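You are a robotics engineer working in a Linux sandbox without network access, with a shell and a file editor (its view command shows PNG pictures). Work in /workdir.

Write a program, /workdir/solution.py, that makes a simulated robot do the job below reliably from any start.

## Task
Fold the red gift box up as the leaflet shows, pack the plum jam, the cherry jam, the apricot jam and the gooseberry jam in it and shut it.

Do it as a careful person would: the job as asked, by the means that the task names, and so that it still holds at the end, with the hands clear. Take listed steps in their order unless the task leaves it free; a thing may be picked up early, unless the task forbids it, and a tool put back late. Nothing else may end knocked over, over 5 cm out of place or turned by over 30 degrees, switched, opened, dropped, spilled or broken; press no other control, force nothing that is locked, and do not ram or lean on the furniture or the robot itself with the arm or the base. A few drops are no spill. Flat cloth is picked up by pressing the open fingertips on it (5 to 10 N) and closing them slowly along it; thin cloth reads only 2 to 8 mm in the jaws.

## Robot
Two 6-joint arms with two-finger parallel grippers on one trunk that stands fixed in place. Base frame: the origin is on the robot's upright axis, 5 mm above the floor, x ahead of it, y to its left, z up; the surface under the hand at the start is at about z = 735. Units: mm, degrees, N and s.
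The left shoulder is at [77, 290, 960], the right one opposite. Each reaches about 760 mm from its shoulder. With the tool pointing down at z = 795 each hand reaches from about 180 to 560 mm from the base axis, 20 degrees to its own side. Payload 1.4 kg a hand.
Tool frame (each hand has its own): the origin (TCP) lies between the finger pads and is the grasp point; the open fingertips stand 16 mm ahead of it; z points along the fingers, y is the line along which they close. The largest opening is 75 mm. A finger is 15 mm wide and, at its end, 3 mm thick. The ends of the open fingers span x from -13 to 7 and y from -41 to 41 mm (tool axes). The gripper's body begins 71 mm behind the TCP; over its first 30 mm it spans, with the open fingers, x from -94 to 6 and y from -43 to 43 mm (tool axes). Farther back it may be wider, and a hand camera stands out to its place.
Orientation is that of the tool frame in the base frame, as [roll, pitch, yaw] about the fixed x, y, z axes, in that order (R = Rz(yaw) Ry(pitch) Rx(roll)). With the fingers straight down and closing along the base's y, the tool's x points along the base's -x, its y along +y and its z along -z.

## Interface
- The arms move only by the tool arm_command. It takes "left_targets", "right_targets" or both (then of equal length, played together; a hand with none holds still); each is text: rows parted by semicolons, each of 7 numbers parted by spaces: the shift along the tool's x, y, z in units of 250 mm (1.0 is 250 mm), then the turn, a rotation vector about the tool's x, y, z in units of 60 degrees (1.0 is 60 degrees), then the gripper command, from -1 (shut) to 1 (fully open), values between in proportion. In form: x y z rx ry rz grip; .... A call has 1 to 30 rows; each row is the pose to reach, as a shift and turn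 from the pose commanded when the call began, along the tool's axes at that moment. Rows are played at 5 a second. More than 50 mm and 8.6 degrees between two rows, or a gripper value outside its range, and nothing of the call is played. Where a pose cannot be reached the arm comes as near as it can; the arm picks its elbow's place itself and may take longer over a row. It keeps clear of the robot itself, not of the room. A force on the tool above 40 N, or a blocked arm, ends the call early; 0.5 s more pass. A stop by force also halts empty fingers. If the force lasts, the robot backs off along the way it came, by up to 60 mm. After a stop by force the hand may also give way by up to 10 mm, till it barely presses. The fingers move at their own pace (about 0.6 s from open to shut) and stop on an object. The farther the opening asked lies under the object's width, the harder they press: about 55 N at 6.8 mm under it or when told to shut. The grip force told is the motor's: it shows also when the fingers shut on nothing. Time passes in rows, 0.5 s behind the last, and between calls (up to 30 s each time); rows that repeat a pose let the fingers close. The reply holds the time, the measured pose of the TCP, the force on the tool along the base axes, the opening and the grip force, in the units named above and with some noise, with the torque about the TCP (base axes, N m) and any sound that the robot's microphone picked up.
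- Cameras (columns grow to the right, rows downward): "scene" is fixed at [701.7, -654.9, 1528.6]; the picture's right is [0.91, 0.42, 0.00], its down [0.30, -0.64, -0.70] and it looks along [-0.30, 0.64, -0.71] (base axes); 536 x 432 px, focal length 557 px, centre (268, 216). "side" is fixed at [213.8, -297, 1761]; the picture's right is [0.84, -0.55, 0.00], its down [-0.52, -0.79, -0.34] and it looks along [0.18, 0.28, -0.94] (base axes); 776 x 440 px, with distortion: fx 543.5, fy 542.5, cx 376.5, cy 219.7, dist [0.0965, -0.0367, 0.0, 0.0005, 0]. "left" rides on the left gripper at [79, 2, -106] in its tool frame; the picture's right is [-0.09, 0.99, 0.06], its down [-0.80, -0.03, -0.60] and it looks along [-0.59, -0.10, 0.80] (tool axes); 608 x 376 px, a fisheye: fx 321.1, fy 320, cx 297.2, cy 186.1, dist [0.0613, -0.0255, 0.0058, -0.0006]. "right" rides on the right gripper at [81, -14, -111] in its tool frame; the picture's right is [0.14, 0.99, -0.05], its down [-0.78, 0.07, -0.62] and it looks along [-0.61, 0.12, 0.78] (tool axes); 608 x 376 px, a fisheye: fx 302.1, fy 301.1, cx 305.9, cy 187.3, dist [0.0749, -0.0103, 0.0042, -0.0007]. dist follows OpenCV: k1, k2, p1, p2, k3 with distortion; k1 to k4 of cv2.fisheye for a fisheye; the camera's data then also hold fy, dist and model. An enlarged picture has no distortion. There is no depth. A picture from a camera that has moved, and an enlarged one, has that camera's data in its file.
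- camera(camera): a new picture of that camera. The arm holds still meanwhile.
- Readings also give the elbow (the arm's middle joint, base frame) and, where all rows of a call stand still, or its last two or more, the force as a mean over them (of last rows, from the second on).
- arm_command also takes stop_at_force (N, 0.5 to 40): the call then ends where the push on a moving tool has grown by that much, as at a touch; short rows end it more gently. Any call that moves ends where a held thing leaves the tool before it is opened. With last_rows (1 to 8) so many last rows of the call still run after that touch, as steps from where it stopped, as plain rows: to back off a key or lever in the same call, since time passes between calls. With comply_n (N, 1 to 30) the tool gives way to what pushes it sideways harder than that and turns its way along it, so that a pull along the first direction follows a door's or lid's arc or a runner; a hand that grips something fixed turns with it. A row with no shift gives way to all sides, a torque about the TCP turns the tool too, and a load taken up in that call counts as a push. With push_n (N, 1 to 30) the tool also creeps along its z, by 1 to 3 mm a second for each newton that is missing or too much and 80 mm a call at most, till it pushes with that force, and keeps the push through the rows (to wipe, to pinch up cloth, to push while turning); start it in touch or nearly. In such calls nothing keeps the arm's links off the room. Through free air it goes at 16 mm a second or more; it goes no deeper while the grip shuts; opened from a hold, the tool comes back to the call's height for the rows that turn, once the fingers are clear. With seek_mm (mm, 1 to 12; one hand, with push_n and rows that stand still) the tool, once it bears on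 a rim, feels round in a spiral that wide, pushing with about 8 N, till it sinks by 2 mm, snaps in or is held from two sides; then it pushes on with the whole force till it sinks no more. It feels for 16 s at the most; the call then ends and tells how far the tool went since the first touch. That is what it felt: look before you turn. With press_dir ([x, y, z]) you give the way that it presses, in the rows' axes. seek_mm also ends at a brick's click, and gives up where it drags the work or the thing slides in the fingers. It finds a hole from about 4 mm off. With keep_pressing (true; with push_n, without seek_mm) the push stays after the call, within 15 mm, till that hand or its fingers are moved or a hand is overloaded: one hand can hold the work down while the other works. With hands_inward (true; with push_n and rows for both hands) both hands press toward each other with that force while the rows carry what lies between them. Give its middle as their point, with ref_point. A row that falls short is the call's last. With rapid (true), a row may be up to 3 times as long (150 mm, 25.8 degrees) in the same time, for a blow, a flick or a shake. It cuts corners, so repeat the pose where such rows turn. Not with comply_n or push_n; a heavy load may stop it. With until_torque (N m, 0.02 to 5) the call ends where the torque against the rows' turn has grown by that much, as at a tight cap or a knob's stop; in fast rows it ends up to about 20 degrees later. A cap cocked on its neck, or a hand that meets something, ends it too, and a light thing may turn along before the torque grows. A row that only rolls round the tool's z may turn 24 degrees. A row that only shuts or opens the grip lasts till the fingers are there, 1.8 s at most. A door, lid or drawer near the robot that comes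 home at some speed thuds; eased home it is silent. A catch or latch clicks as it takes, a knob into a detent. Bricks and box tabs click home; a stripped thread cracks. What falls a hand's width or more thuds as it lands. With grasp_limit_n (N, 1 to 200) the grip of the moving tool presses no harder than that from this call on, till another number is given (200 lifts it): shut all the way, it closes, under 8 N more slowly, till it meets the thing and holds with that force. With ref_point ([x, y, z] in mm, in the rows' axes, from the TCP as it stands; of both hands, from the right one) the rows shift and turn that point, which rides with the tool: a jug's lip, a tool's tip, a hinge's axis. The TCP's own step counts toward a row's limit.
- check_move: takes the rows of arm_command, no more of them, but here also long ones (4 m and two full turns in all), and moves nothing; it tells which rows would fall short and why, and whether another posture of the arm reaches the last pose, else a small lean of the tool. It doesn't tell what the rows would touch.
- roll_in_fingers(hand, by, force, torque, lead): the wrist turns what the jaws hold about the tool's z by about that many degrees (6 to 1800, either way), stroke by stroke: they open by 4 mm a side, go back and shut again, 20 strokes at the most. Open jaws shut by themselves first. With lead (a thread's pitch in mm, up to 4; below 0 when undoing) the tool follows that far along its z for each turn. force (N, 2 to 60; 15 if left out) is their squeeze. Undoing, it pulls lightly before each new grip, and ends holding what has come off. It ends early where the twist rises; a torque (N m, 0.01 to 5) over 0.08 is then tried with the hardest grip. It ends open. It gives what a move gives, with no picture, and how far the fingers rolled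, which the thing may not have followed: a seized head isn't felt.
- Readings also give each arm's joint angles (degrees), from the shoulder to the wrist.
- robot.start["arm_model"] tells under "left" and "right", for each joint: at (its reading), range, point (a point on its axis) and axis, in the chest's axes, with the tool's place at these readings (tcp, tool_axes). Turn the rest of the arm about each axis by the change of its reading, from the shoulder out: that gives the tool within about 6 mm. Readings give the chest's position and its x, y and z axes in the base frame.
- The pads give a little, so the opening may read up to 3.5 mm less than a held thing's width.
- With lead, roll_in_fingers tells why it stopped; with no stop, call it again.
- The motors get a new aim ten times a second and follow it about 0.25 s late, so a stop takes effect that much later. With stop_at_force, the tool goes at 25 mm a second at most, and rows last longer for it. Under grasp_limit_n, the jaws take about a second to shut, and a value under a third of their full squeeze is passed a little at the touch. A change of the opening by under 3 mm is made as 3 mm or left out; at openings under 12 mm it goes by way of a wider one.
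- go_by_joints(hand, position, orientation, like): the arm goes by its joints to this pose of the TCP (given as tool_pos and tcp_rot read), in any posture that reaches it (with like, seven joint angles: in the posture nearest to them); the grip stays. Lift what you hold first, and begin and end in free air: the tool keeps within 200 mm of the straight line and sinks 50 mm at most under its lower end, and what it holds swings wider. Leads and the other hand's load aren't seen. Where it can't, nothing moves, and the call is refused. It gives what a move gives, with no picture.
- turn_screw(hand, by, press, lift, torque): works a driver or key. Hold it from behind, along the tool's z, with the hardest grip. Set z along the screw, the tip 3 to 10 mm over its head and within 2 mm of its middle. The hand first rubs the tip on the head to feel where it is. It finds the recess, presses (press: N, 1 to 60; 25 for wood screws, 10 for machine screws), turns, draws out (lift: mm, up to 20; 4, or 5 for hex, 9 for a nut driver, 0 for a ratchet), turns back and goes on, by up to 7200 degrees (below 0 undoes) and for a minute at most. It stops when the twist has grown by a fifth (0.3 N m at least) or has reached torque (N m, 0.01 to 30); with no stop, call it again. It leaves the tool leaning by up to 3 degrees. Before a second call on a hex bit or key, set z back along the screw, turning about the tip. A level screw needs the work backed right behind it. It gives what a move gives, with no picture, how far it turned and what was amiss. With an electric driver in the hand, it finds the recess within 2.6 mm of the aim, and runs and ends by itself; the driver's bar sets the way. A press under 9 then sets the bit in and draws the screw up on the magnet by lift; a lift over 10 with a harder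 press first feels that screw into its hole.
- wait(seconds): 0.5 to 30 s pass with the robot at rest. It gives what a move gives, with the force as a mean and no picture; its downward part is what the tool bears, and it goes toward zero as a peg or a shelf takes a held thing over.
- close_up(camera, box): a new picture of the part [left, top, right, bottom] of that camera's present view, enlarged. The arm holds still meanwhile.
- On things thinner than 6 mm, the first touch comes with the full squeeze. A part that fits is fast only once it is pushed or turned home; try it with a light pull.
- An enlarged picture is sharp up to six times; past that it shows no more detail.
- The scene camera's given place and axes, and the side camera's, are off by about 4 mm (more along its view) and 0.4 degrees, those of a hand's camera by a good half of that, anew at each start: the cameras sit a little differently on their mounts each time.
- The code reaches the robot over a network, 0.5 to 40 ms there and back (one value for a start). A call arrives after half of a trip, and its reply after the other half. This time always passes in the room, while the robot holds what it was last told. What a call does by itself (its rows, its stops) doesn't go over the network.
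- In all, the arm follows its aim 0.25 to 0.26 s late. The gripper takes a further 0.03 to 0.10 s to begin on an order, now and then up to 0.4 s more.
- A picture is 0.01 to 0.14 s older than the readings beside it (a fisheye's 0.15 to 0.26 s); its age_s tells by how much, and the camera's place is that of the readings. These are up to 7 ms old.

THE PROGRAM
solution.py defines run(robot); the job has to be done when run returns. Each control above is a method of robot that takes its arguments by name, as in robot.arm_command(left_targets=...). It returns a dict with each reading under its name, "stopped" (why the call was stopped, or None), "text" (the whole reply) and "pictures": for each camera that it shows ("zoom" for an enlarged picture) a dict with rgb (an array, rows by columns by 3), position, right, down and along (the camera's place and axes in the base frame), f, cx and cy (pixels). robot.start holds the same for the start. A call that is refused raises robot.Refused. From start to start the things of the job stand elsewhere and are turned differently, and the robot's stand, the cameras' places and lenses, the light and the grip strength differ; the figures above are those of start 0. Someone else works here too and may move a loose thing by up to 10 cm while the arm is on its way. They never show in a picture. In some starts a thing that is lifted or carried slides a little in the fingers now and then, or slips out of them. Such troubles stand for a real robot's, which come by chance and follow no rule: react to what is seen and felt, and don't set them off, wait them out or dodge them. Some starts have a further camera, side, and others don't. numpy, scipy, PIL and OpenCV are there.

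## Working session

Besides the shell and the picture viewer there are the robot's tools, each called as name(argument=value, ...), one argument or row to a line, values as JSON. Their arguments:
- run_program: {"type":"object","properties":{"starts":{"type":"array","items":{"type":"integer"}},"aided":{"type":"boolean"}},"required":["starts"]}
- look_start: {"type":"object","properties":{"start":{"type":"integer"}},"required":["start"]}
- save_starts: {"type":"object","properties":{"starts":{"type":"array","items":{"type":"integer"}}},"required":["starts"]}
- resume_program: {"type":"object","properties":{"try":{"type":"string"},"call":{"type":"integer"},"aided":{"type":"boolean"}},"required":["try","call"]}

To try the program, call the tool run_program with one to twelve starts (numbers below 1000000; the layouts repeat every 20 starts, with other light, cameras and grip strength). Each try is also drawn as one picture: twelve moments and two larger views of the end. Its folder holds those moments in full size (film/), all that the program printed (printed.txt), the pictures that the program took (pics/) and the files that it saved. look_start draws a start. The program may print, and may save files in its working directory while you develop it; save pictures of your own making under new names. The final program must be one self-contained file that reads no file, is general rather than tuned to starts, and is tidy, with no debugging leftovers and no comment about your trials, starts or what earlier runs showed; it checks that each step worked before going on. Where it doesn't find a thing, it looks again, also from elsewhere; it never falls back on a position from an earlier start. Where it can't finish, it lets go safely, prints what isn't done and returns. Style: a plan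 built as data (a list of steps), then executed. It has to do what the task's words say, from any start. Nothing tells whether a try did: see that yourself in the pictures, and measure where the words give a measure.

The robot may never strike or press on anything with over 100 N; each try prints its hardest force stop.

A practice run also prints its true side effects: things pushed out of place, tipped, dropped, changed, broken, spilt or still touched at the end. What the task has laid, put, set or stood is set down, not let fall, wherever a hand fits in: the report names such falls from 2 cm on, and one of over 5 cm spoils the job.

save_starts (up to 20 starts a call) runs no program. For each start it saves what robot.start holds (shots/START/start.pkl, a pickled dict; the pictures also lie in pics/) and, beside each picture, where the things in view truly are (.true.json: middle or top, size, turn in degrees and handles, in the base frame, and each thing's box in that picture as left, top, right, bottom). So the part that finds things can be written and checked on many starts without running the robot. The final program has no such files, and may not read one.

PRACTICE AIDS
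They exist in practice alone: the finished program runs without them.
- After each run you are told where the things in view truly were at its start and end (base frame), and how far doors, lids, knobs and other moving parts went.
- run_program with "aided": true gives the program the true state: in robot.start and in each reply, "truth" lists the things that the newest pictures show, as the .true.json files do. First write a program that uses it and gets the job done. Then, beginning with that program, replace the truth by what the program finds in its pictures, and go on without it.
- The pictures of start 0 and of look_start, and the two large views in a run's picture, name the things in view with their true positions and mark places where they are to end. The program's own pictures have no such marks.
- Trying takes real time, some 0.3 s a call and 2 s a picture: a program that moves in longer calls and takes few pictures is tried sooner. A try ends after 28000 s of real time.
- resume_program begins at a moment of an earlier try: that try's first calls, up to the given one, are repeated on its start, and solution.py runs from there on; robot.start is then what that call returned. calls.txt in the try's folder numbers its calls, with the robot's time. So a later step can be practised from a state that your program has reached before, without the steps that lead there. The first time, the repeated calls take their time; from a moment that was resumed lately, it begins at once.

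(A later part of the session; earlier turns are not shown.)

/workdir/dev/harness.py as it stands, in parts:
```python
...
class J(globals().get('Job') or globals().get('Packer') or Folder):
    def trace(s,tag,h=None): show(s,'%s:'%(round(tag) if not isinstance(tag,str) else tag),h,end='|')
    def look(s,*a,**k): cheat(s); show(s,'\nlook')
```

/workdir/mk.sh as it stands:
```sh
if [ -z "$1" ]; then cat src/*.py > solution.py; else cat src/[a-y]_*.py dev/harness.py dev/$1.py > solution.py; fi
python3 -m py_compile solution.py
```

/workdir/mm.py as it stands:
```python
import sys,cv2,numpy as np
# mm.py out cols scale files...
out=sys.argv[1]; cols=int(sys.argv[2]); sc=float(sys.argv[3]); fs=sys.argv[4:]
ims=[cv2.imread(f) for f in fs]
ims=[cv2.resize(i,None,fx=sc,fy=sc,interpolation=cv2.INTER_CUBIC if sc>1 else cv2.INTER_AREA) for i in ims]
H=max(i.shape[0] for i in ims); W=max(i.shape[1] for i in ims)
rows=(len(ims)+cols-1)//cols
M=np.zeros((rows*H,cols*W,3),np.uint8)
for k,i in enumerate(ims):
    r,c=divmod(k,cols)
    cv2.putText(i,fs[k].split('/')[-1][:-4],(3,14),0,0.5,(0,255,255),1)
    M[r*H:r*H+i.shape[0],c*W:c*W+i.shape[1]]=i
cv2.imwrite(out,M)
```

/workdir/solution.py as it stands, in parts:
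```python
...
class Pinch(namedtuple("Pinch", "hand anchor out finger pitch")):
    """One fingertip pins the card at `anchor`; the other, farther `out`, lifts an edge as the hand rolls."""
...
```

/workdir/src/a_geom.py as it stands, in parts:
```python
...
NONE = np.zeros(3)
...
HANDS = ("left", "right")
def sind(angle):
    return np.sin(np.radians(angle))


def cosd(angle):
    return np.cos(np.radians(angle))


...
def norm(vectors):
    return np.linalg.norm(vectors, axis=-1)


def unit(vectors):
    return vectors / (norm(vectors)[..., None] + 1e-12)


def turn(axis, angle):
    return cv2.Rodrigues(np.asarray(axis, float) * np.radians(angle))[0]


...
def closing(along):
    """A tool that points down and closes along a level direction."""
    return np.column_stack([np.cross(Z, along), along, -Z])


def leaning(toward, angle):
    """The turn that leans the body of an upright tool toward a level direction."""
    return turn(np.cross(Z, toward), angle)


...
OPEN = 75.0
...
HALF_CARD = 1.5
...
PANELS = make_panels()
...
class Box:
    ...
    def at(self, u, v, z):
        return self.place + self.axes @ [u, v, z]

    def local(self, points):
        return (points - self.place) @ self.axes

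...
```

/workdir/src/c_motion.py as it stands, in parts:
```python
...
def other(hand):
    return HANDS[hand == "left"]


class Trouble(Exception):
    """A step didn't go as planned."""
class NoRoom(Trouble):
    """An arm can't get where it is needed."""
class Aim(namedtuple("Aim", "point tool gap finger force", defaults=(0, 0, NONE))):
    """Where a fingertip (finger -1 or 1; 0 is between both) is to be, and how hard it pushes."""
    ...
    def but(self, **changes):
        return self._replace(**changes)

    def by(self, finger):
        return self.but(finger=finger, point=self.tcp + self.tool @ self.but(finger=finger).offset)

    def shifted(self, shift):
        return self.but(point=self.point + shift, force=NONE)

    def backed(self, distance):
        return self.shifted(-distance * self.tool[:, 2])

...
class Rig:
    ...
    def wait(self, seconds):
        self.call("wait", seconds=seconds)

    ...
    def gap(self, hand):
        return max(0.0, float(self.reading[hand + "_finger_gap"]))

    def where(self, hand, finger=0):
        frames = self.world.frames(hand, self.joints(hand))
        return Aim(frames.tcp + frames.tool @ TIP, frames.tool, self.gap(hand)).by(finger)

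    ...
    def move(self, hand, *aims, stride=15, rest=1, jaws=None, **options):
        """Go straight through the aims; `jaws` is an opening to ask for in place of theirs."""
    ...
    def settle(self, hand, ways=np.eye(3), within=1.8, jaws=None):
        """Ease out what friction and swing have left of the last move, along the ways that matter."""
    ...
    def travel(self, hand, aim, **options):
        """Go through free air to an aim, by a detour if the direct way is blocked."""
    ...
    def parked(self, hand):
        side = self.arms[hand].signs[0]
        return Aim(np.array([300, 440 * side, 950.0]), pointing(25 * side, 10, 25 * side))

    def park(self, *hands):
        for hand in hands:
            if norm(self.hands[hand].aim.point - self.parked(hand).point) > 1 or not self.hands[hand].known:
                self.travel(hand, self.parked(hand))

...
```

resume_program(
  try="028_start16",
  call=46,
  aided=true,
)

```text
start 16: the program crashed; ended at 168 s after 66 calls; force stops 1, the hardest at 55 N; side effects: jam box is still touched; jam box right side is still touched; picture: runs/034_start16/film.png
truly, at the start (base frame, mm): red gift box middle [386.0, -31.0, 736.0], turned 179.0 degrees; plum jam middle [597.0, -182.0, 763.0], turned 37.0 degrees; red gift box inside top [386.0, -33.0, 738.0], turned 179.0 degrees; cherry jam middle [645.0, -10.0, 763.0], turned -122.0 degrees; apricot jam middle [617.0, -100.0, 763.0], turned 0.0 degrees; gooseberry jam middle [566.0, -290.0, 763.0], turned -155.0 degrees; red gift box right front ear middle [272.0, 74.0, 736.0], turned to -0.0 degrees (shut 90.0, open 0.0); red gift box lid middle [381.0, -230.0, 736.0], turned to 0.0 degrees (shut 90.0, open 0.0); red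 gift box right side middle [269.0, -28.0, 736.0], turned to 0.0 degrees (shut 90.0, open 0.0); red gift box back wall middle [384.0, -133.0, 736.0], turned to -0.0 degrees (shut 90.0, open 0.0); red gift box left lid wing middle [488.0, -236.0, 736.0], turned to 0.0 degrees (shut 90.0, open 0.0); red gift box lid flap middle [379.0, -323.0, 736.0], turned to 0.0 degrees (shut 90.0, open 0.0); red gift box right lid wing middle [275.0, -231.0, 736.0], turned to 0.0 degrees (shut 90.0, open 0.0); red gift box front wall middle [389.0, 71.0, 736.0], turned to -0.0 degrees (shut 90.0, open 0.0); red gift box wall top middle [390.0, 100.0, 736.0], turned to -0.0 degrees (shut 90.0, open 0.0); red gift box left back ear middle [501.0, -136.0, 736.0], turned to 0.0 degrees (shut 90.0, open 0.0)
truly, at the end (base frame, mm): red gift box middle [424.0, -31.0, 736.0], turned 176.0 degrees; plum jam middle [597.0, -182.0, 763.0], turned 37.0 degrees; red gift box inside top [423.0, -33.0, 738.0], turned 176.0 degrees; cherry jam middle [645.0, -10.0, 763.0], turned -122.0 degrees; apricot jam middle [617.0, -100.0, 763.0], turned 0.0 degrees; gooseberry jam middle [566.0, -290.0, 763.0], turned -155.0 degrees; red gift box right side middle [338.0, -25.0, 761.0], turned to 103.8 degrees (shut 90.0, open 0.0); red gift box right back ear middle [331.0, -126.0, 761.0], turned to 0.0 degrees (shut 90.0, open 0.0); red gift box back wall middle [416.0, -133.0, 736.0], turned to 0.0 degrees (shut 90.0, open 0.0); red gift box right front ear middle [346.0, 77.0, 761.0], turned to 0.0 degrees (shut 90.0, open 0.0); red gift box front wall middle [431.0, 71.0, 736.0], turned to 0.2 degrees (shut 90.0, open 0.0); red gift box right lid wing middle [303.0, -225.0, 736.0], turned to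 0.0 degrees (shut 90.0, open 0.0); red gift box wall top middle [433.0, 100.0, 737.0], turned to -0.0 degrees (shut 90.0, open 0.0); red gift box lid middle [409.0, -230.0, 736.0], turned to -0.0 degrees (shut 90.0, open 0.0); red gift box left side middle [540.0, -40.0, 736.0], turned to 0.1 degrees (shut 90.0, open 0.0); red gift box inner wall middle [435.0, 128.0, 737.0], turned to -0.0 degrees (shut 90.0, open 0.0)
truly, parts that move: red gift box right front ear turns from 90 (shut) to 0 (open) degrees: -0 at the start, -0 to -0 on the way, 0 at the end; red gift box lid turns from 90 (shut) to 0 (open) degrees: 0 at the start, -0.1 to 0 on the way, -0 at the end; red gift box right side turns from 90 (shut) to 0 (open) degrees: 0 at the start, 0 to 103.9 on the way, 103.8 at the end; red gift box back wall turns from 90 (shut) to 0 (open) degrees: -0 at the start, -0 to 0.1 on the way, 0 at the end; red gift box left lid wing turns from 90 (shut) to 0 (open) degrees: 0 at the start, 0 to 0 on the way, 0 at the end; red gift box lid flap turns from 90 (shut) to 0 (open) degrees: 0 at the start, 0 to 0 on the way, 0 at the end; red gift box right lid wing turns from 90 (shut) to 0 (open) degrees: 0 at the start, 0 to 0 on the way, 0 at the end; red gift box front wall turns from 90 (shut) to 0 (open) degrees: -0 at the start, -0 to 0.2 on the way, 0.2 at the end
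g68)|0: RS=2 r(-75,3,-1 g68)|4: RS=8 r(-75,2,-2 g67)|8: RS=13 r(-75,2,-2 g67)|12: RS=18 r(-73,2,-2 g67)|16: box=385,-31,-1 RS=23 r(-76,2,-1 g63)|20: box=386,-31,-1 RS=8 r(-78,2,-1 g50)|25:  r(-78,2,-1 g21)|
look 
-3: box=383,-31,-1 r(-75,4,-2 g68)|-3:  r(-75,3,-2 g68)|0: RS=10 r(-74,4,-2 g68)|4: box=384,-31,-1 RS=16 r(-75,3,-2 g67)|8: RS=21 r(-74,3,-2 g67)|12: box=385,-31,-1 RS=26 r(-76,3,-2 g63)|16: box=387,-31,-1 RS=30 r(-79,3,-1 g59)|20: box=388,-31,-1 RS=34 r(-79,3,-1 g58)|25: box=390,-31,-1 RS=39 r(-83,3,-1 g54)|30: box=392,-32,-2 RS=42 r(-85,3,-2 g51)|35: box=396,-32,-2 RS=44 r(-90,3,-2 g47)|
look RS=19
-3: box=394,-32,-2 r(-73,4,-2 g69)|-3:  r(-73,4,-2 g68)|0: RS=22 r(-72,4,-2 g68)|4: RS=28 r(-72,4,-2 g67)|8: box=394,-33,-2 RS=33 r(-72,5,-2 g64)|12: box=396,-33,-2 RS=39 r(-75,5,-2 g61)|16: box=398,-33,-2 RS=44 r(-78,5,-1 g56)|20: RS=49 r(-77,5,-1 g55)|25: box=405,-34,-3 RS=50 r(-88,5,-2 g46)|30: box=406,-34,-3 RS=55 r(-89,5,-2 g45)|35: box=406,-34,-2 RS=60 r(-88,6,-1 g44)|
look box=407,-34,-3 RS=28
68: box=405,-34,-2 r(-72,-27,-2 g70)|63:  r(-73,-28,-2 g65)|57:  r(-72,-28,-2 g65)|49: RS=29 r(-72,-28,-2 g65)|46: RS=40 r(-71,-28,-2 g63)|44: RS=51 r(-70,-28,-2 g60)|41: RS=76 r(-70,-28,-1 g46)|38: RS=90 r(-69,-28,-2 g39)|34: RS=102 r(-69,-28,-2 g35)|Traceback (most recent call last):
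  File "<frozen runpy>", line 203, in _run_module_as_main
  File "<frozen runpy>", line 88, in _run_code
  File "solution.py", line 1069, in run
    for name in('right side','left side'): g.raise_side(name); checkpoint(g,name)
                                           ~~~~~~~~~~~~^^^^^^
  File "solution.py", line 990, in raise_side
    self.crease_side(pinch, inset, angle)
    ~~~~~~~~~~~~~~~~^^^^^^^^^^^^^^^^^^^^^
  File "solution.py", line 1003, in crease_side
    self.move(pinch.hand, aim, stride=4, rest=0, grasp_limit_n=14)
    ~~~~~~~~~^^^^^^^^^^^^^^^^^^^^^^^^^^^^^^^^^^^^^^^^^^^^^^^^^^^^^
  File "solution.py", line 766, in move
    self.play(hand, rows + rows[-1:] * rest, **options)
    ~~~~~~~~~^^^^^^^^^^^^^^^^^^^^^^^^^^^^^^^^^^^^^^^^^^
  File "solution.py", line 749, in play
    raise Trouble(f"the {hand} arm stopped: {reply['stopped'] or 'out of reach'}")
<run_path>.Trouble: the right arm stopped: stopped in row 2 (right hand): the force on the tool passed its limit at 55 N (the readings are from after the stop); the commanded pose is now the measured one
```

```bash
cd /workdir && ls runs/034_start16/film; tail -3 runs/034_start16/calls.txt | cut -c1-400; python3 mm.py m.png 2 0.8 $(ls runs/034_start16/film/* | tail -2)
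```

```text
00_66s.png
01_72s.png
02_89s.png
03_94s.png
04_101s.png
05_112s.png
06_120s.png
07_134s.png
08_141s.png
09_149s.png
10_166s.png
11_168s.png
110 165.8 s arm_command
111 166.9 s arm_command
112 168.0 s arm_command
```

View /workdir/m.png

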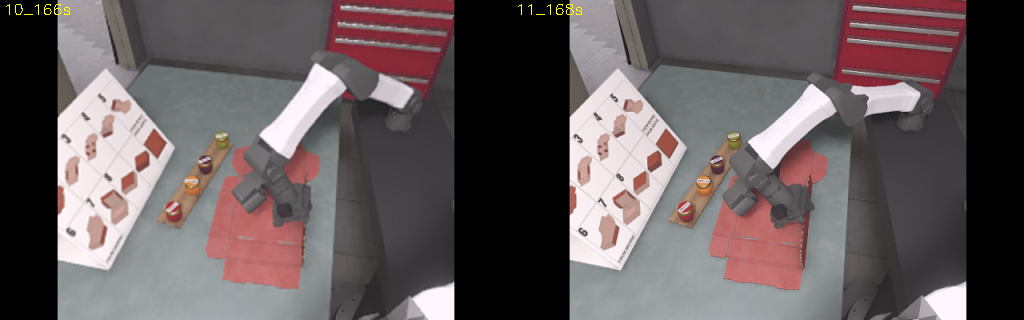

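```bash
cd /workdir && cp src/e_fold.py dev/old_pinch.py && cat > src/e_fold.py <<'E'
# ---------------------------------------------------------------- folding

WALL = 51.3

# A way to work on the card: `hand` goes through `aims` while the other hand, if any, rests at `hold`.
Way = namedtuple("Way", "hand aims hold style", defaults=(None, None))


def pins(box, hand, spots, press, gap=50):
    """Aims that press both fingertips on flat card."""
    home = Y if hand == "left" else -Y
    for lean, (u, v), yaw in itertools.product((25, 10), spots, (0, 30, -30, 60, -60)):
        back = turn(Z, yaw) @ box.axes @ home
        yield Aim(box.at(u, v, HALF_CARD + 1), leaning(back, lean) @ closing(np.cross(Z, back)), gap, 0, -press * Z)


def side_aim(box, name, style, angle, bite):
    """The pad of the outer finger against the edge of a side, its tip `bite` below that edge."""
    along, finger, pitch = style
    out = box.axes @ PANELS[name].out
    radial, normal = cosd(angle) * out + sind(angle) * Z, cosd(angle) * Z - sind(angle) * out
    edge = box.at(0, along, 0) + 91.5 * out + WALL * radial - HALF_CARD * normal
    tool = leaning(out, 5) @ turn(out, pitch) @ closing(finger * out)
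    return Aim(edge - bite * (Z if angle < 90 else radial), tool, np.interp(angle, (50, 100), (65, 25)), finger,
               np.interp(angle, (0, 150), (0.5, 3)) * normal - np.interp(angle, (15, 45, 80), (8, 4, 0)) * radial)


class Folder(Watcher):
    """The robot, folding card."""

    def choose(self, ways, holds=None):
        """The first way with ample room, or else the roomiest; `holds` gives the other hand's choices."""
        most, best, rests = 0, None, {}
        for way in ways:
            mate = other(way.hand)
            alone = self.room(way.hand, way.aims, self.parked(mate))
            if alone <= most:
                continue
            if holds and mate not in rests:
                rests[mate] = [(self.room(mate, [hold, hold.shifted(60 * Z)], self.parked(way.hand)), hold)
                               for hold in holds(mate)]
            for room, hold in rests.get(mate, [(alone, None)]):
                if hold and room > most:
                    room = min(room, self.room(way.hand, way.aims[::-1], hold))
                if room > most:
                    most, best = room, way._replace(hold=hold)
                if most > 6:
                    return best
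        if not best:
            raise NoRoom("the arms have no room for it")
        return best

    def pin(self, hand, aim):
        self.travel(hand, aim.shifted(70 * Z))
        self.move(hand, aim.shifted(6 * Z), rest=0)
        self.move(hand, aim.shifted(NONE), aim, stride=4, rest=0)

    def unpin(self, hand):
        aim = self.hands[hand].aim
        self.move(hand, aim.shifted(3 * Z), aim.shifted(70 * Z), rest=0)

    def side_way(self, box, name):
        sign = PANELS[name].out[0]
        styles = [(along, finger, pitch) for pitch in (0, 12, -12) for along in (0, 25, -25, 50, -50) for finger in (1, -1)]
        ways = [Way(hand, [side_aim(box, name, style, 0, 0).shifted(8 * sign * box.axes[:, 0] + height * Z) for height in (0, 50)]
                    + [side_aim(box, name, style, angle, 13) for angle in (15, 90, 150)], style=style)
                for style in styles for hand in HANDS]
        return self.choose(ways, lambda hand: pins(box, hand, [(-sign * u, v) for u in (20, 35) for v in (0, 25, -25)], 22))

    def sweep(self, hand, aims, **options):
        """Push along the aims, leaning in as the hand falls behind; return how many were reached."""
        extra = 0
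        for count, aim in enumerate(aims):
            ahead = unit(aim.point - self.hands[hand].aim.by(aim.finger).point)
            self.move(hand, aim.but(force=aim.force + extra * ahead), stride=5, rest=0, **options)
            miss = aim.point - self.where(hand, aim.finger).point
            self.trace(f"{miss @ ahead:.0f}/{extra:.1f}", hand)
            if norm(miss) > 20:
                return count
            extra = np.clip(extra + 0.15 * miss @ ahead, -4, 8)
        return len(aims)

    def raise_side(self, name):
        self.look(name)
        box = self.world.box
        hand, _, hold, style = self.side_way(box, name)
        print(hand, style, box.local(hold.point))
        out = box.axes @ PANELS[name].out
        self.park(hand)
        self.pin(other(hand), hold)
        for _ in range(4):
            box, start = self.world.box, self.world[name]
            bite = min(13, WALL * sind(start))
            first = side_aim(box, name, style, start, bite)
            self.travel(hand, first.shifted(8 * out + 50 * Z))
            self.move(hand, first.shifted(8 * out + 5 * Z), rest=0)
            down = -3 * Z * (bite < 4)
            self.move(hand, first.shifted(7 * out).but(force=down), first.but(force=down), first.but(force=first.force + down), stride=3)
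            self.trace("at", hand)
            angles = np.arange(start + 6, 60, 6) if bite < 9 else np.linspace(start, 150, 14)[1:]
            reached = self.sweep(hand, [side_aim(box, name, style, angle, bite) for angle in angles])
            if bite >= 9 and reached == len(angles):
                self.wait(15)
                self.move(hand, *(side_aim(box, name, style, angle, bite).shifted(NONE) for angle in (130, 105, 80)), rest=0)
            self.move(hand, self.hands[hand].aim.shifted(5 * out), self.hands[hand].aim.shifted(10 * out + 45 * Z), rest=0)
            self.look(name)
            if self.world[name] > 80:
                break
        self.park(hand)
        self.unpin(other(hand))

E
sh mk.sh x2
```

```text
(no output)
```

resume_program(
  try="028_start16",
  call=46,
  aided=true,
)

```text
start 16: the program ran to its end; ended at 189 s after 84 calls; force stops 0; side effects: none; picture: runs/035_start16/film.png
truly, at the start (base frame, mm): red gift box middle [386.0, -31.0, 736.0], turned 179.0 degrees; plum jam middle [597.0, -182.0, 763.0], turned 37.0 degrees; red gift box inside top [386.0, -33.0, 738.0], turned 179.0 degrees; cherry jam middle [645.0, -10.0, 763.0], turned -122.0 degrees; apricot jam middle [617.0, -100.0, 763.0], turned 0.0 degrees; gooseberry jam middle [566.0, -290.0, 763.0], turned -155.0 degrees; red gift box right front ear middle [272.0, 74.0, 736.0], turned to -0.0 degrees (shut 90.0, open 0.0); red gift box lid middle [381.0, -230.0, 736.0], turned to 0.0 degrees (shut 90.0, open 0.0); red gift box right side middle [269.0, -28.0, 736.0], turned to 0.0 degrees (shut 90.0, open 0.0); red gift box back wall middle [384.0, -133.0, 736.0], turned to -0.0 degrees (shut 90.0, open 0.0); red gift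 box left lid wing middle [488.0, -236.0, 736.0], turned to 0.0 degrees (shut 90.0, open 0.0); red gift box lid flap middle [379.0, -323.0, 736.0], turned to 0.0 degrees (shut 90.0, open 0.0); red gift box right lid wing middle [275.0, -231.0, 736.0], turned to 0.0 degrees (shut 90.0, open 0.0); red gift box front wall middle [389.0, 71.0, 736.0], turned to -0.0 degrees (shut 90.0, open 0.0); red gift box wall top middle [390.0, 100.0, 736.0], turned to -0.0 degrees (shut 90.0, open 0.0); red gift box left back ear middle [501.0, -136.0, 736.0], turned to 0.0 degrees (shut 90.0, open 0.0)
truly, at the end (base frame, mm): red gift box middle [382.0, -34.0, 736.0], turned 176.0 degrees; plum jam middle [597.0, -182.0, 763.0], turned 37.0 degrees; red gift box inside top [382.0, -35.0, 738.0], turned 176.0 degrees; cherry jam middle [645.0, -10.0, 763.0], turned -122.0 degrees; apricot jam middle [617.0, -100.0, 763.0], turned 0.0 degrees; gooseberry jam middle [566.0, -290.0, 763.0], turned -155.0 degrees; red gift box front wall middle [388.0, 69.0, 736.0], turned to 0.1 degrees (shut 90.0, open 0.0); red gift box wall top middle [390.0, 97.0, 737.0], turned to -0.0 degrees (shut 90.0, open 0.0); red gift box right side middle [265.0, -26.0, 736.0], turned to 0.0 degrees (shut 90.0, open 0.0); red gift box left side middle [496.0, -41.0, 747.0], turned to 24.2 degrees (shut 90.0, open 0.0); red gift box right front ear middle [271.0, 76.0, 736.0], turned to 0.0 degrees (shut 90.0, open 0.0); red gift box inner wall middle [392.0, 126.0, 737.0], turned to -0.0 degrees (shut 90.0, open 0.0); red gift box back wall middle [375.0, -136.0, 736.0], turned to -0.0 degrees (shut 90.0, open 0.0); red gift box left front ear middle [503.0, 62.0, 747.0], turned to 0.0 degrees (shut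 90.0, open 0.0); red gift box right back ear middle [259.0, -128.0, 736.0], turned to 0.1 degrees (shut 90.0, open 0.0); red gift box left back ear middle [490.0, -142.0, 747.0], turned to 0.0 degrees (shut 90.0, open 0.0)
truly, parts that move: red gift box right front ear turns from 90 (shut) to 0 (open) degrees: -0 at the start, -0 to -0 on the way, 0 at the end; red gift box lid turns from 90 (shut) to 0 (open) degrees: 0 at the start, 0 to 0 on the way, -0 at the end; red gift box right side turns from 90 (shut) to 0 (open) degrees: 0 at the start, 0 to 10.6 on the way, 0 at the end; red gift box back wall turns from 90 (shut) to 0 (open) degrees: -0 at the start, -0 to -0 on the way, -0 at the end; red gift box left lid wing turns from 90 (shut) to 0 (open) degrees: 0 at the start, 0 to 0 on the way, 0 at the end; red gift box lid flap turns from 90 (shut) to 0 (open) degrees: 0 at the start, 0 to 0 on the way, 0 at the end; red gift box right lid wing turns from 90 (shut) to 0 (open) degrees: 0 at the start, 0 to 0 on the way, 0 at the end; red gift box front wall turns from 90 (shut) to 0 (open) degrees: -0 at the start, -0 to 0.1 on the way, 0.1 at the end

look box=386,-31,-1
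right (-25, 1, 0) [35.  25.   2.5]
at: box=387,-31,-1 r(-139,-24,-1 g66)|3/0.0: RS=1 r(-138,-24,1 g66)|3/0.4: RS=6 r(-138,-25,5 g66)|5/0.9: RS=9 r(-138,-24,8 g66)|-3/1.7: RS=0 r(-123,-23,17 g65)|-20/1.3:  r(-99,-12,28 g65)|
look 
at:  r(-139,-26,-1 g66)|2/0.0: RS=2 r(-138,-26,2 g66)|4/0.4: RS=5 r(-137,-26,5 g66)|5/1.0: box=388,-32,-1 RS=10 r(-138,-25,9 g66)|-7/1.7: RS=0 r(-118,-19,19 g65)|
look 
at:  r(-139,-26,-1 g66)|2/0.0: RS=2 r(-139,-26,2 g66)|4/0.3: RS=6 r(-138,-26,5 g66)|4/0.8: RS=11 r(-137,-26,10 g66)|1/1.4: RS=0 r(-128,-25,15 g65)|-20/1.5:  r(-98,-11,28 g65)|
look 
at:  r(-139,-26,-1 g66)|3/0.0: RS=2 r(-138,-25,1 g66)|4/0.4: RS=6 r(-138,-25,5 g66)|5/0.9: RS=10 r(-137,-26,9 g66)|-10/1.7: box=389,-32,-1 RS=0 r(-114,-19,21 g65)|
look 
[ck 85 right side]

look 
right (-50, 1, 12) [-20.   25.    2.5]
at:  r(138,-42,-1 g66)|3/0.0:  r(138,-42,1 g66)|6/0.5: box=387,-32,-1 LS=3 r(138,-44,3 g66)|7/1.3: LS=6 r(137,-45,6 g66)|5/2.4: box=386,-32,-2 LS=12 r(138,-43,13 g66)|-13/3.2: box=385,-32,-2 LS=0 r(79,-47,10 g65)|
look 
at:  r(138,-43,-1 g66)|4/0.0:  r(138,-43,0 g66)|4/0.6: LS=5 r(138,-43,5 g66)|6/1.1: box=385,-33,-2 LS=8 r(137,-43,8 g66)|6/2.1: box=384,-33,-2 LS=13 r(137,-43,13 g66)|-11/2.9: box=383,-33,-3 LS=0 r(79,-46,9 g65)|
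look 
at:  r(138,-43,0 g66)|3/0.0:  r(137,-43,1 g66)|5/0.5: LS=4 r(137,-43,4 g66)|5/1.2: LS=9 r(137,-43,8 g66)|6/1.9: LS=14 r(136,-45,13 g66)|-6/2.8: box=382,-33,-3 LS=1 r(101,-46,14 g65)|
look 
at: LS=2 r(138,-42,-1 g66)|2/0.0: LS=4 r(137,-42,2 g66)|5/0.4: LS=6 r(137,-42,4 g66)|4/1.1: LS=13 r(136,-43,10 g66)|6/1.7: LS=16 r(136,-43,13 g66)|3/2.6: box=382,-33,-4 LS=24 r(134,-41,20 g66)|0/3.1: box=382,-34,-4 LS=34 r(130,-40,27 g66)|-1/3.1: LS=40 r(127,-40,31 g66)|-2/3.0: LS=48 r(123,-41,36 g66)|-2/2.7: LS=54 r(119,-41,40 g60)|
look LS=24
[ck 130 left side]
```

```bash
cd /workdir && python3 - <<'E'
p='/workdir/src/e_fold.py'; s=open(p).read()
s=s.replace("tool = leaning(out, 5) @","tool = leaning(out, 5 - (0.85 * angle if bite < 5 else 0)) @")
s=s.replace("np.interp(angle, (50, 100), (65, 25)), finger,","np.interp(angle, (50, 100), (48 if bite < 5 else 65, 25)), finger,")
s=s.replace("np.interp(angle, (0, 150), (0.5, 3)) * normal - np.interp(angle, (15, 45, 80), (8, 4, 0))","np.interp(angle, (0, 12, 150), (0, 3.5, 4)) * normal - np.interp(angle, (15, 45, 80), (9, 9 if bite < 5 else 4, 0))")
s=s.replace("np.arange(start + 6, 60, 6) if bite < 9","np.arange(start + 5, 41 if bite < 5 else 60, 5) if bite < 9")
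s=s.replace("first.but(force=first.force + down)","first.but(force=(first.force @ out) * out + down)")
open(p,'w').write(s)
E
sh mk.sh x2
```

```text
(no output)
```

resume_program(
  try="028_start16",
  call=46,
  aided=true,
)

```text
start 16: the program crashed; ended at 100 s after 23 calls; force stops 0; side effects: jam box is still touched; jam box right side is still touched; picture: runs/036_start16/film.png
truly, at the start (base frame, mm): red gift box middle [386.0, -31.0, 736.0], turned 179.0 degrees; plum jam middle [597.0, -182.0, 763.0], turned 37.0 degrees; red gift box inside top [386.0, -33.0, 738.0], turned 179.0 degrees; cherry jam middle [645.0, -10.0, 763.0], turned -122.0 degrees; apricot jam middle [617.0, -100.0, 763.0], turned 0.0 degrees; gooseberry jam middle [566.0, -290.0, 763.0], turned -155.0 degrees; red gift box right front ear middle [272.0, 74.0, 736.0], turned to -0.0 degrees (shut 90.0, open 0.0); red gift box lid middle [381.0, -230.0, 736.0], turned to 0.0 degrees (shut 90.0, open 0.0); red gift box right side middle [269.0, -28.0, 736.0], turned to 0.0 degrees (shut 90.0, open 0.0); red gift box back wall middle [384.0, -133.0, 736.0], turned to -0.0 degrees (shut 90.0, open 0.0); red gift box left lid wing middle [488.0, -236.0, 736.0], turned to 0.0 degrees (shut 90.0, open 0.0); red gift box lid flap middle [379.0, -323.0, 736.0], turned to 0.0 degrees (shut 90.0, open 0.0); red gift box right lid wing middle [275.0, -231.0, 736.0], turned to 0.0 degrees (shut 90.0, open 0.0); red gift box front wall middle [389.0, 71.0, 736.0], turned to -0.0 degrees (shut 90.0, open 0.0); red gift box wall top middle [390.0, 100.0, 736.0], turned to -0.0 degrees (shut 90.0, open 0.0); red gift box left back ear middle [501.0, -136.0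, 736.0], turned to 0.0 degrees (shut 90.0, open 0.0)
truly, at the end (base frame, mm): red gift box middle [400.0, -31.0, 736.0], turned -178.0 degrees; plum jam middle [597.0, -182.0, 763.0], turned 37.0 degrees; red gift box inside top [400.0, -33.0, 738.0], turned -178.0 degrees; cherry jam middle [645.0, -10.0, 763.0], turned -122.0 degrees; apricot jam middle [617.0, -100.0, 763.0], turned 0.0 degrees; gooseberry jam middle [566.0, -290.0, 763.0], turned -155.0 degrees; red gift box right side middle [286.0, -34.0, 749.0], turned to 30.5 degrees (shut 90.0, open 0.0); red gift box right back ear middle [289.0, -136.0, 749.0], turned to 0.0 degrees (shut 90.0, open 0.0); red gift box front wall middle [397.0, 71.0, 736.0], turned to 0.1 degrees (shut 90.0, open 0.0); red gift box left side middle [517.0, -28.0, 736.0], turned to 0.0 degrees (shut 90.0, open 0.0); red gift box wall top middle [396.0, 100.0, 736.0], turned to -0.0 degrees (shut 90.0, open 0.0); red gift box left front ear middle [514.0, 75.0, 736.0], turned to 0.0 degrees (shut 90.0, open 0.0); red gift box right front ear middle [283.0, 68.0, 749.0], turned to 0.0 degrees (shut 90.0, open 0.0); red gift box back wall middle [403.0, -133.0, 736.0], turned to 0.0 degrees (shut 90.0, open 0.0); red gift box inner wall middle [395.0, 129.0, 737.0], turned to -0.0 degrees (shut 90.0, open 0.0); red gift box left back ear middle [520.0, -129.0, 736.0], turned to 0.0 degrees (shut 90.0, open 0.0)
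truly, parts that move: red gift box right front ear turns from 90 (shut) to 0 (open) degrees: -0 at the start, -0 to -0 on the way, 0 at the end; red gift box lid turns from 90 (shut) to 0 (open) degrees: 0 at the start, 0 to 0 on the way, 0 at the end; red gift box right side turns from 90 (shut) to 0 (open) degrees: 0 at the start, 0 to 30.5 on the way, 30.5 at the end; red gift box back wall turns from 90 (shut) to 0 (open) degrees: -0 at the start, -0 to -0 on the way, 0 at the end; red gift box left lid wing turns from 90 (shut) to 0 (open) degrees: 0 at the start, 0 to 0 on the way, 0 at the end; red gift box lid flap turns from 90 (shut) to 0 (open) degrees: 0 at the start, 0 to 0 on the way, 0 at the end; red gift box right lid wing turns from 90 (shut) to 0 (open) degrees: 0 at the start, 0 to 0 on the way, 0 at the end; red gift box front wall turns from 90 (shut) to 0 (open) degrees: -0 at the start, -0 to 0.1 on the way, 0.1 at the end

look box=386,-31,-1
right (-25, 1, 0) [35.  25.   2.5]
at: box=387,-31,-1 r(-139,-24,-1 g48)|1/0.0: box=393,-31,0 RS=4 r(-139,-23,3 g48)|-0/0.1: RS=9 r(-138,-23,7 g48)|1/0.0: RS=12 r(-138,-24,9 g48)|2/0.2: RS=14 r(-137,-25,11 g48)|-10/0.5: box=395,-31,0 RS=0 r(-103,-10,14 g48)|
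look 
at:  r(-138,-24,-1 g48)|0/0.0: box=396,-31,1 RS=4 r(-139,-22,3 g48)|-0/0.0: box=399,-31,1 RS=9 r(-137,-24,7 g48)|-0/-0.0: RS=13 r(-136,-24,10 g48)|2/-0.0: box=400,-31,2 RS=15 r(-137,-21,12 g48)|3/0.2: RS=18 r(-137,-22,15 g48)|2/0.6: RS=23 r(-135,-22,19 g48)|1/0.9: RS=28 r(-133,-22,22 g48)|oached as far as the arm can: row 1 (row 1: the arm would meet the other arm; short by 5.0 mm and 4.0 degrees)
Traceback (most recent call last):
  File "solution.py", line 1089, in run
    for name in('right side','left side'): g.raise_side(name); checkpoint(g,name)
                                           ~~~~~~~~~~~~^^^^^^
  File "solution.py", line 1017, in raise_side
    reached = self.sweep(hand, [side_aim(box, name, style, angle, bite) for angle in angles])
  File "solution.py", line 991, in sweep
    self.move(hand, aim.but(force=aim.force + extra * ahead), stride=5, rest=0, **options)
    ~~~~~~~~~^^^^^^^^^^^^^^^^^^^^^^^^^^^^^^^^^^^^^^^^^^^^^^^^^^^^^^^^^^^^^^^^^^^^^^^^^^^^^
  File "solution.py", line 766, in move
    self.play(hand, rows + rows[-1:] * rest, **options)
    ~~~~~~~~~^^^^^^^^^^^^^^^^^^^^^^^^^^^^^^^^^^^^^^^^^^
  File "solution.py", line 749, in play
    raise Trouble(f"the {hand} arm stopped: {reply['stopped'] or 'out of reach'}")
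<run_path>.Trouble: the right arm stopped: out of reach
```

```bash
cd /workdir && cp src/e_fold.py dev/old_twohand.py && python3 - <<'E'
p='/workdir/src/e_fold.py'; s=open(p).read()
a=s.index("def side_aim("); b=s.index("class Folder")
s=s[:a]+'''class Pinch(namedtuple("Pinch", "anchor out finger pitch")):
    """One fingertip pins the card at `anchor`; the other, farther `out`, lifts an edge as the hand rolls."""

    def aim(self, roll, gap=OPEN):
        tool = leaning(-self.out, roll) @ turn(self.out, self.pitch) @ closing(-self.finger * self.out)
        return Aim(self.anchor, tool, gap, self.finger, -PIN * (Z + 0.22 * self.out))


def pinch_ways(anchor, out, rolls):
    for pitch, along, hand, finger in itertools.product((0, 10, -10, 20, -20), (0, 25, -25, 50, -50), HANDS, (1, -1)):
        pinch = Pinch(anchor + along * np.cross(Z, out), out, finger, pitch)
        first = pinch.aim(rolls[0])
        yield Way(hand, [pinch.aim(rolls[-1], 20), first, first.shifted(60 * Z), pinch.aim(rolls[-1])], style=pinch)


'''+s[b:]
a=s.index("    def side_way("); b=s.index("    def sweep(")
s=s[:a]+s[b:s.index("    def raise_side")]+'''    def pinch(self, way, rolls, done):
        """Roll about the pinned fingertip while the jaws squeeze the edge, until `done(roll, gap)`."""
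        hand, pinch = way.hand, way.style
        first = pinch.aim(rolls[0])
        self.park(other(hand))
        self.travel(hand, first.shifted(75 * Z), grasp_limit_n=200)
        self.move(hand, first.shifted(7 * Z), rest=0)
        self.settle(hand, pinch.out)
        self.move(hand, first.shifted(NONE), first, stride=4, rest=0)
        for roll in rolls:
            self.move(hand, pinch.aim(roll, min(self.gap(hand), SPAN)), rest=0, jaws=0, grasp_limit_n=SQUEEZE)
            self.trace(f"{roll:.0f}f{self.reading[hand + '_finger_force']:.0f}F{norm(self.reading[hand + '_wrist_force']):.0f}", hand)
            if done(roll, self.gap(hand)):
                break

    def let_go(self, hand):
        aim = self.hands[hand].aim.but(gap=OPEN)
        self.move(hand, aim.but(force=aim.force / 2), rest=0, grasp_limit_n=200)
        self.move(hand, aim.shifted(3 * Z), aim.backed(25).shifted(55 * Z), rest=0)

    def raise_side(self, name):
        """Work a side up in strokes, the last so far over that it springs back to upright."""
        for _ in range(7):
            self.look(name)
            box, angle = self.world.box, self.world[name]
            if angle > 81:
                return
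            out = box.axes @ PANELS[name].out
            inset = min(SPAN - WALL * cosd(angle) - HALF_CARD * sind(angle), 36)
            way = self.choose(pinch_ways(box.at(0, 0, HALF_CARD) + (91.5 - inset) * out, out, ROLLS))
            self.pinch(way, ROLLS, lambda roll, gap: gap < 45 and angle < 10)
            if inset > 30:
                self.wait(15)
                self.trace("held", way.hand)
            self.let_go(way.hand)
        raise Trouble(f"the {name} doesn't stay up")

'''
s=s.replace("WALL = 51.3\n","""WALL = 51.3
SPAN = 69.0  # between the pinning fingertip and the edge that the other one pinches
PIN, SQUEEZE = 28.0, 15.0
ROLLS = (-3, -3, 0, 4, 8, 12, 16, 20, 24, 28, 28)
""")
open(p,'w').write(s)
E
sh mk.sh x2
```

```text
(no output)
```

resume_program(
  try="028_start16",
  call=46,
  aided=true,
)

```text
start 16: the program ran to its end; ended at 273 s after 139 calls; force stops 0; side effects: none; picture: runs/037_start16/film.png
truly, at the start (base frame, mm): red gift box middle [386.0, -31.0, 736.0], turned 179.0 degrees; plum jam middle [597.0, -182.0, 763.0], turned 37.0 degrees; red gift box inside top [386.0, -33.0, 738.0], turned 179.0 degrees; cherry jam middle [645.0, -10.0, 763.0], turned -122.0 degrees; apricot jam middle [617.0, -100.0, 763.0], turned 0.0 degrees; gooseberry jam middle [566.0, -290.0, 763.0], turned -155.0 degrees; red gift box right front ear middle [272.0, 74.0, 736.0], turned to -0.0 degrees (shut 90.0, open 0.0); red gift box lid middle [381.0, -230.0, 736.0], turned to 0.0 degrees (shut 90.0, open 0.0); red gift box right side middle [269.0, -28.0, 736.0], turned to 0.0 degrees (shut 90.0, open 0.0); red gift box back wall middle [384.0, -133.0, 736.0], turned to -0.0 degrees (shut 90.0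, open 0.0); red gift box left lid wing middle [488.0, -236.0, 736.0], turned to 0.0 degrees (shut 90.0, open 0.0); red gift box lid flap middle [379.0, -323.0, 736.0], turned to 0.0 degrees (shut 90.0, open 0.0); red gift box right lid wing middle [275.0, -231.0, 736.0], turned to 0.0 degrees (shut 90.0, open 0.0); red gift box front wall middle [389.0, 71.0, 736.0], turned to -0.0 degrees (shut 90.0, open 0.0); red gift box wall top middle [390.0, 100.0, 736.0], turned to -0.0 degrees (shut 90.0, open 0.0); red gift box left back ear middle [501.0, -136.0, 736.0], turned to 0.0 degrees (shut 90.0, open 0.0)
truly, at the end (base frame, mm): red gift box middle [352.0, -29.0, 736.0], turned 179.0 degrees; plum jam middle [597.0, -182.0, 763.0], turned 37.0 degrees; red gift box inside top [352.0, -31.0, 738.0], turned 179.0 degrees; cherry jam middle [645.0, -10.0, 763.0], turned -122.0 degrees; apricot jam middle [617.0, -100.0, 763.0], turned 0.0 degrees; gooseberry jam middle [566.0, -290.0, 763.0], turned -155.0 degrees; red gift box left side middle [445.0, -31.0, 762.0], turned to 86.6 degrees (shut 90.0, open 0.0); red gift box left back ear middle [446.0, -133.0, 762.0], turned to -7.1 degrees (shut 90.0, open 0.0); red gift box left front ear middle [451.0, 71.0, 762.0], turned to -6.9 degrees (shut 90.0, open 0.0); red gift box back wall middle [350.0, -131.0, 736.0], turned to 0.0 degrees (shut 90.0, open 0.0); red gift box front wall middle [355.0, 73.0, 736.0], turned to 0.1 degrees (shut 90.0, open 0.0); red gift box wall top middle [355.0, 102.0, 736.0], turned to -0.0 degrees (shut 90.0, open 0.0); red gift box right side middle [259.0, -27.0, 762.0], turned to 86.6 degrees (shut 90.0, open 0.0); red gift box inner wall middle [356.0, 131.0, 737.0], turned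 to -0.0 degrees (shut 90.0, open 0.0); red gift box right back ear middle [252.0, -128.0, 762.0], turned to -9.8 degrees (shut 90.0, open 0.0); red gift box right front ear middle [257.0, 75.0, 762.0], turned to -9.6 degrees (shut 90.0, open 0.0)
truly, parts that move: red gift box right front ear turns from 90 (shut) to 0 (open) degrees: -0 at the start, -24.8 to -0 on the way, -9.6 at the end; red gift box lid turns from 90 (shut) to 0 (open) degrees: 0 at the start, -0.1 to 0 on the way, -0.1 at the end; red gift box right side turns from 90 (shut) to 0 (open) degrees: 0 at the start, 0 to 146.7 on the way, 86.6 at the end; red gift box back wall turns from 90 (shut) to 0 (open) degrees: -0 at the start, -0 to 0.1 on the way, 0 at the end; red gift box left lid wing turns from 90 (shut) to 0 (open) degrees: 0 at the start, 0 to 0 on the way, 0 at the end; red gift box lid flap turns from 90 (shut) to 0 (open) degrees: 0 at the start, 0 to 0 on the way, 0 at the end; red gift box right lid wing turns from 90 (shut) to 0 (open) degrees: 0 at the start, 0 to 0 on the way, 0 at the end; red gift box front wall turns from 90 (shut) to 0 (open) degrees: -0 at the start, -0 to 0.2 on the way, 0.1 at the end
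,-1 RFE=-3 RBE=-3 r(-68,1,-2 g14)|
look RS=74 RFE=-1 RBE=-1
-3f3F26: box=379,-30,0 r(-55,5,-2 g63)|-3f1F25: box=377,-30,0 r(-55,5,-2 g53)|0f0F27: RS=86 r(-55,5,-2 g40)|4f12F27: RS=103 r(-54,4,-2 g38)|8f9F28: RS=128 r(-53,4,-2 g34)|12f13F27: RS=136 RFE=-2 RBE=-2 r(-52,4,-1 g31)|16f7F28: RFE=-3 RBE=-3 r(-52,4,-2 g30)|20f11F28: RS=138 RFE=-7 RBE=-7 r(-52,4,-2 g27)|24f10F29: RS=140 RFE=-11 RBE=-11 r(-51,4,-2 g26)|28f8F27: RS=144 RFE=-17 RBE=-17 r(-53,4,-2 g20)|28f9F27: RS=145 RFE=-19 RBE=-19 r(-58,4,1 g14)|held: RS=147 RFE=-25 RBE=-25 r(-58,4,0 g15)|
look RS=88 RFE=-10 RBE=-10
[ck 115 right side]

look 
-3f17F27: box=378,-30,0 r(71,-49,-5 g66)|-3f16F27:  r(70,-49,-5 g66)|0f16F27: box=377,-30,0 LS=4 r(70,-50,-4 g66)|4f15F27: LS=9 r(68,-50,-5 g66)|8f13F27: LS=14 r(67,-50,-5 g66)|12f10F27: LS=19 r(67,-50,-5 g65)|16f16F27: LS=24 r(65,-50,-5 g64)|20f12F26: LS=29 r(65,-51,-6 g64)|24f12F26: box=376,-30,0 LS=34 r(66,-50,-6 g62)|28f11F26: LS=39 r(66,-51,-7 g60)|28f11F26: box=376,-30,-1 r(67,-49,-7 g60)|
look box=375,-30,-1 LS=15
-3f17F27: box=377,-30,-1 LS=16 r(67,-46,-4 g68)|-3f17F27:  r(67,-46,-5 g68)|0f14F27: LS=19 r(65,-47,-5 g68)|4f11F27: LS=25 r(64,-47,-4 g68)|8f16F26: LS=31 r(64,-48,-5 g67)|12f12F27: LS=36 r(62,-48,-5 g66)|16f12F26: LS=42 RS=87 r(62,-48,-5 g64)|20f12F27: box=376,-30,-1 LS=47 r(63,-48,-6 g63)|24f10F26: LS=53 r(62,-48,-7 g61)|28f10F26: LS=58 r(63,-47,-7 g59)|28f9F26:  r(62,-47,-7 g59)|
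look box=375,-30,-1 LS=28
-3f12F26: box=376,-30,-1 r(65,-19,-4 g66)|-3f12F26:  r(64,-19,-5 g66)|0f16F26: LS=33 r(63,-19,-4 g65)|4f9F26: LS=39 r(61,-20,-5 g64)|8f9F25: box=375,-30,-1 LS=45 r(63,-20,-5 g59)|12f6F23: box=373,-30,-1 LS=52 r(66,-20,-5 g54)|16f8F26: box=371,-30,-1 LS=58 r(70,-20,-5 g49)|20f0F27: LS=74 r(71,-19,-6 g38)|24f0F26: box=368,-30,-1 LS=99 r(71,-20,-6 g20)|28f60F25: box=362,-30,-1 LS=117 r(78,-20,-6 g2)|28f20F26: box=361,-30,-1 LS=118 r(77,-19,-7 g2)|
look box=355,-29,-1 LS=61
-3f0F28: box=357,-29,-1 LS=63 r(51,6,-4 g56)|-3f0F27: box=358,-29,-1 LS=76 r(51,6,-5 g45)|0f15F26: LS=92 r(48,5,-4 g36)|4f13F28: LS=98 r(47,4,-4 g36)|8f8F26: LS=104 r(46,5,-4 g35)|12f12F26: LS=135 r(46,4,-5 g29)|16f12F26: LS=136 LFE=-2 LBE=-2 r(46,5,-5 g28)|20f12F26: LS=138 LFE=-6 LBE=-6 r(45,5,-5 g26)|24f11F26: box=357,-29,-1 LFE=-7 LBE=-7 r(46,5,-6 g25)|28f10F25: box=357,-29,-2 LS=144 LFE=-16 LBE=-16 r(53,6,-4 g15)|28f10F26: LFE=-17 LBE=-17 r(52,6,-4 g15)|held: box=356,-29,-2 LS=145 LFE=-21 LBE=-21 r(52,6,-4 g15)|
look box=352,-29,-1 LS=87 LFE=-7 LBE=-7
[ck 185 left side]
```

```bash
cd /workdir && head -8 runs/037_start16/printed.txt | sed 's/ r([^g]*g/ g/g'
```

```text
look box=386,-31,-1
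-3f17F26: box=385,-31,-1 g69)|-3f16F25:  g68)|0f16F27: RS=2 g68)|4f14F26: RS=7 g68)|8f12F27: RS=13 g68)|12f9F27: RS=18 g67)|16f15F27: RS=24 g67)|20f11F27: RS=29 g66)|24f12F27: RS=35 g64)|28f11F28: RS=40 g63)|28f10F28:  g63)|
look RS=16
-3f10F26: box=384,-31,-1 g69)|-3f9F27:  g69)|0f16F27: RS=19 g68)|4f13F27: RS=24 g68)|8f15F26: RS=31 g67)|12f12F28: RS=36 g66)|16f12F27: RS=42 g64)|20f11F26: RS=47 g62)|24f10F28: RS=54 g60)|28f10F27: RS=59 g59)|28f9F28:  g59)|
look RS=28
-3f12F27: box=382,-30,-1 g68)|-3f11F27:  g68)|0f14F27: RS=32 g67)|4f7F27: RS=38 g66)|8f8F31: RS=50 g59)|12f0F26: RS=64 g51)|16f0F25: RS=99 g24)|20f8F27: RS=127 g17)|24f15F28: RS=134 g15)|28f11F28: RS=136 RFE=-2 RBE=-2 g14)|28f10F28: box=383,-30,-1 RFE=-3 RBE=-3 g14)|
look RS=74 RFE=-1 RBE=-1
```

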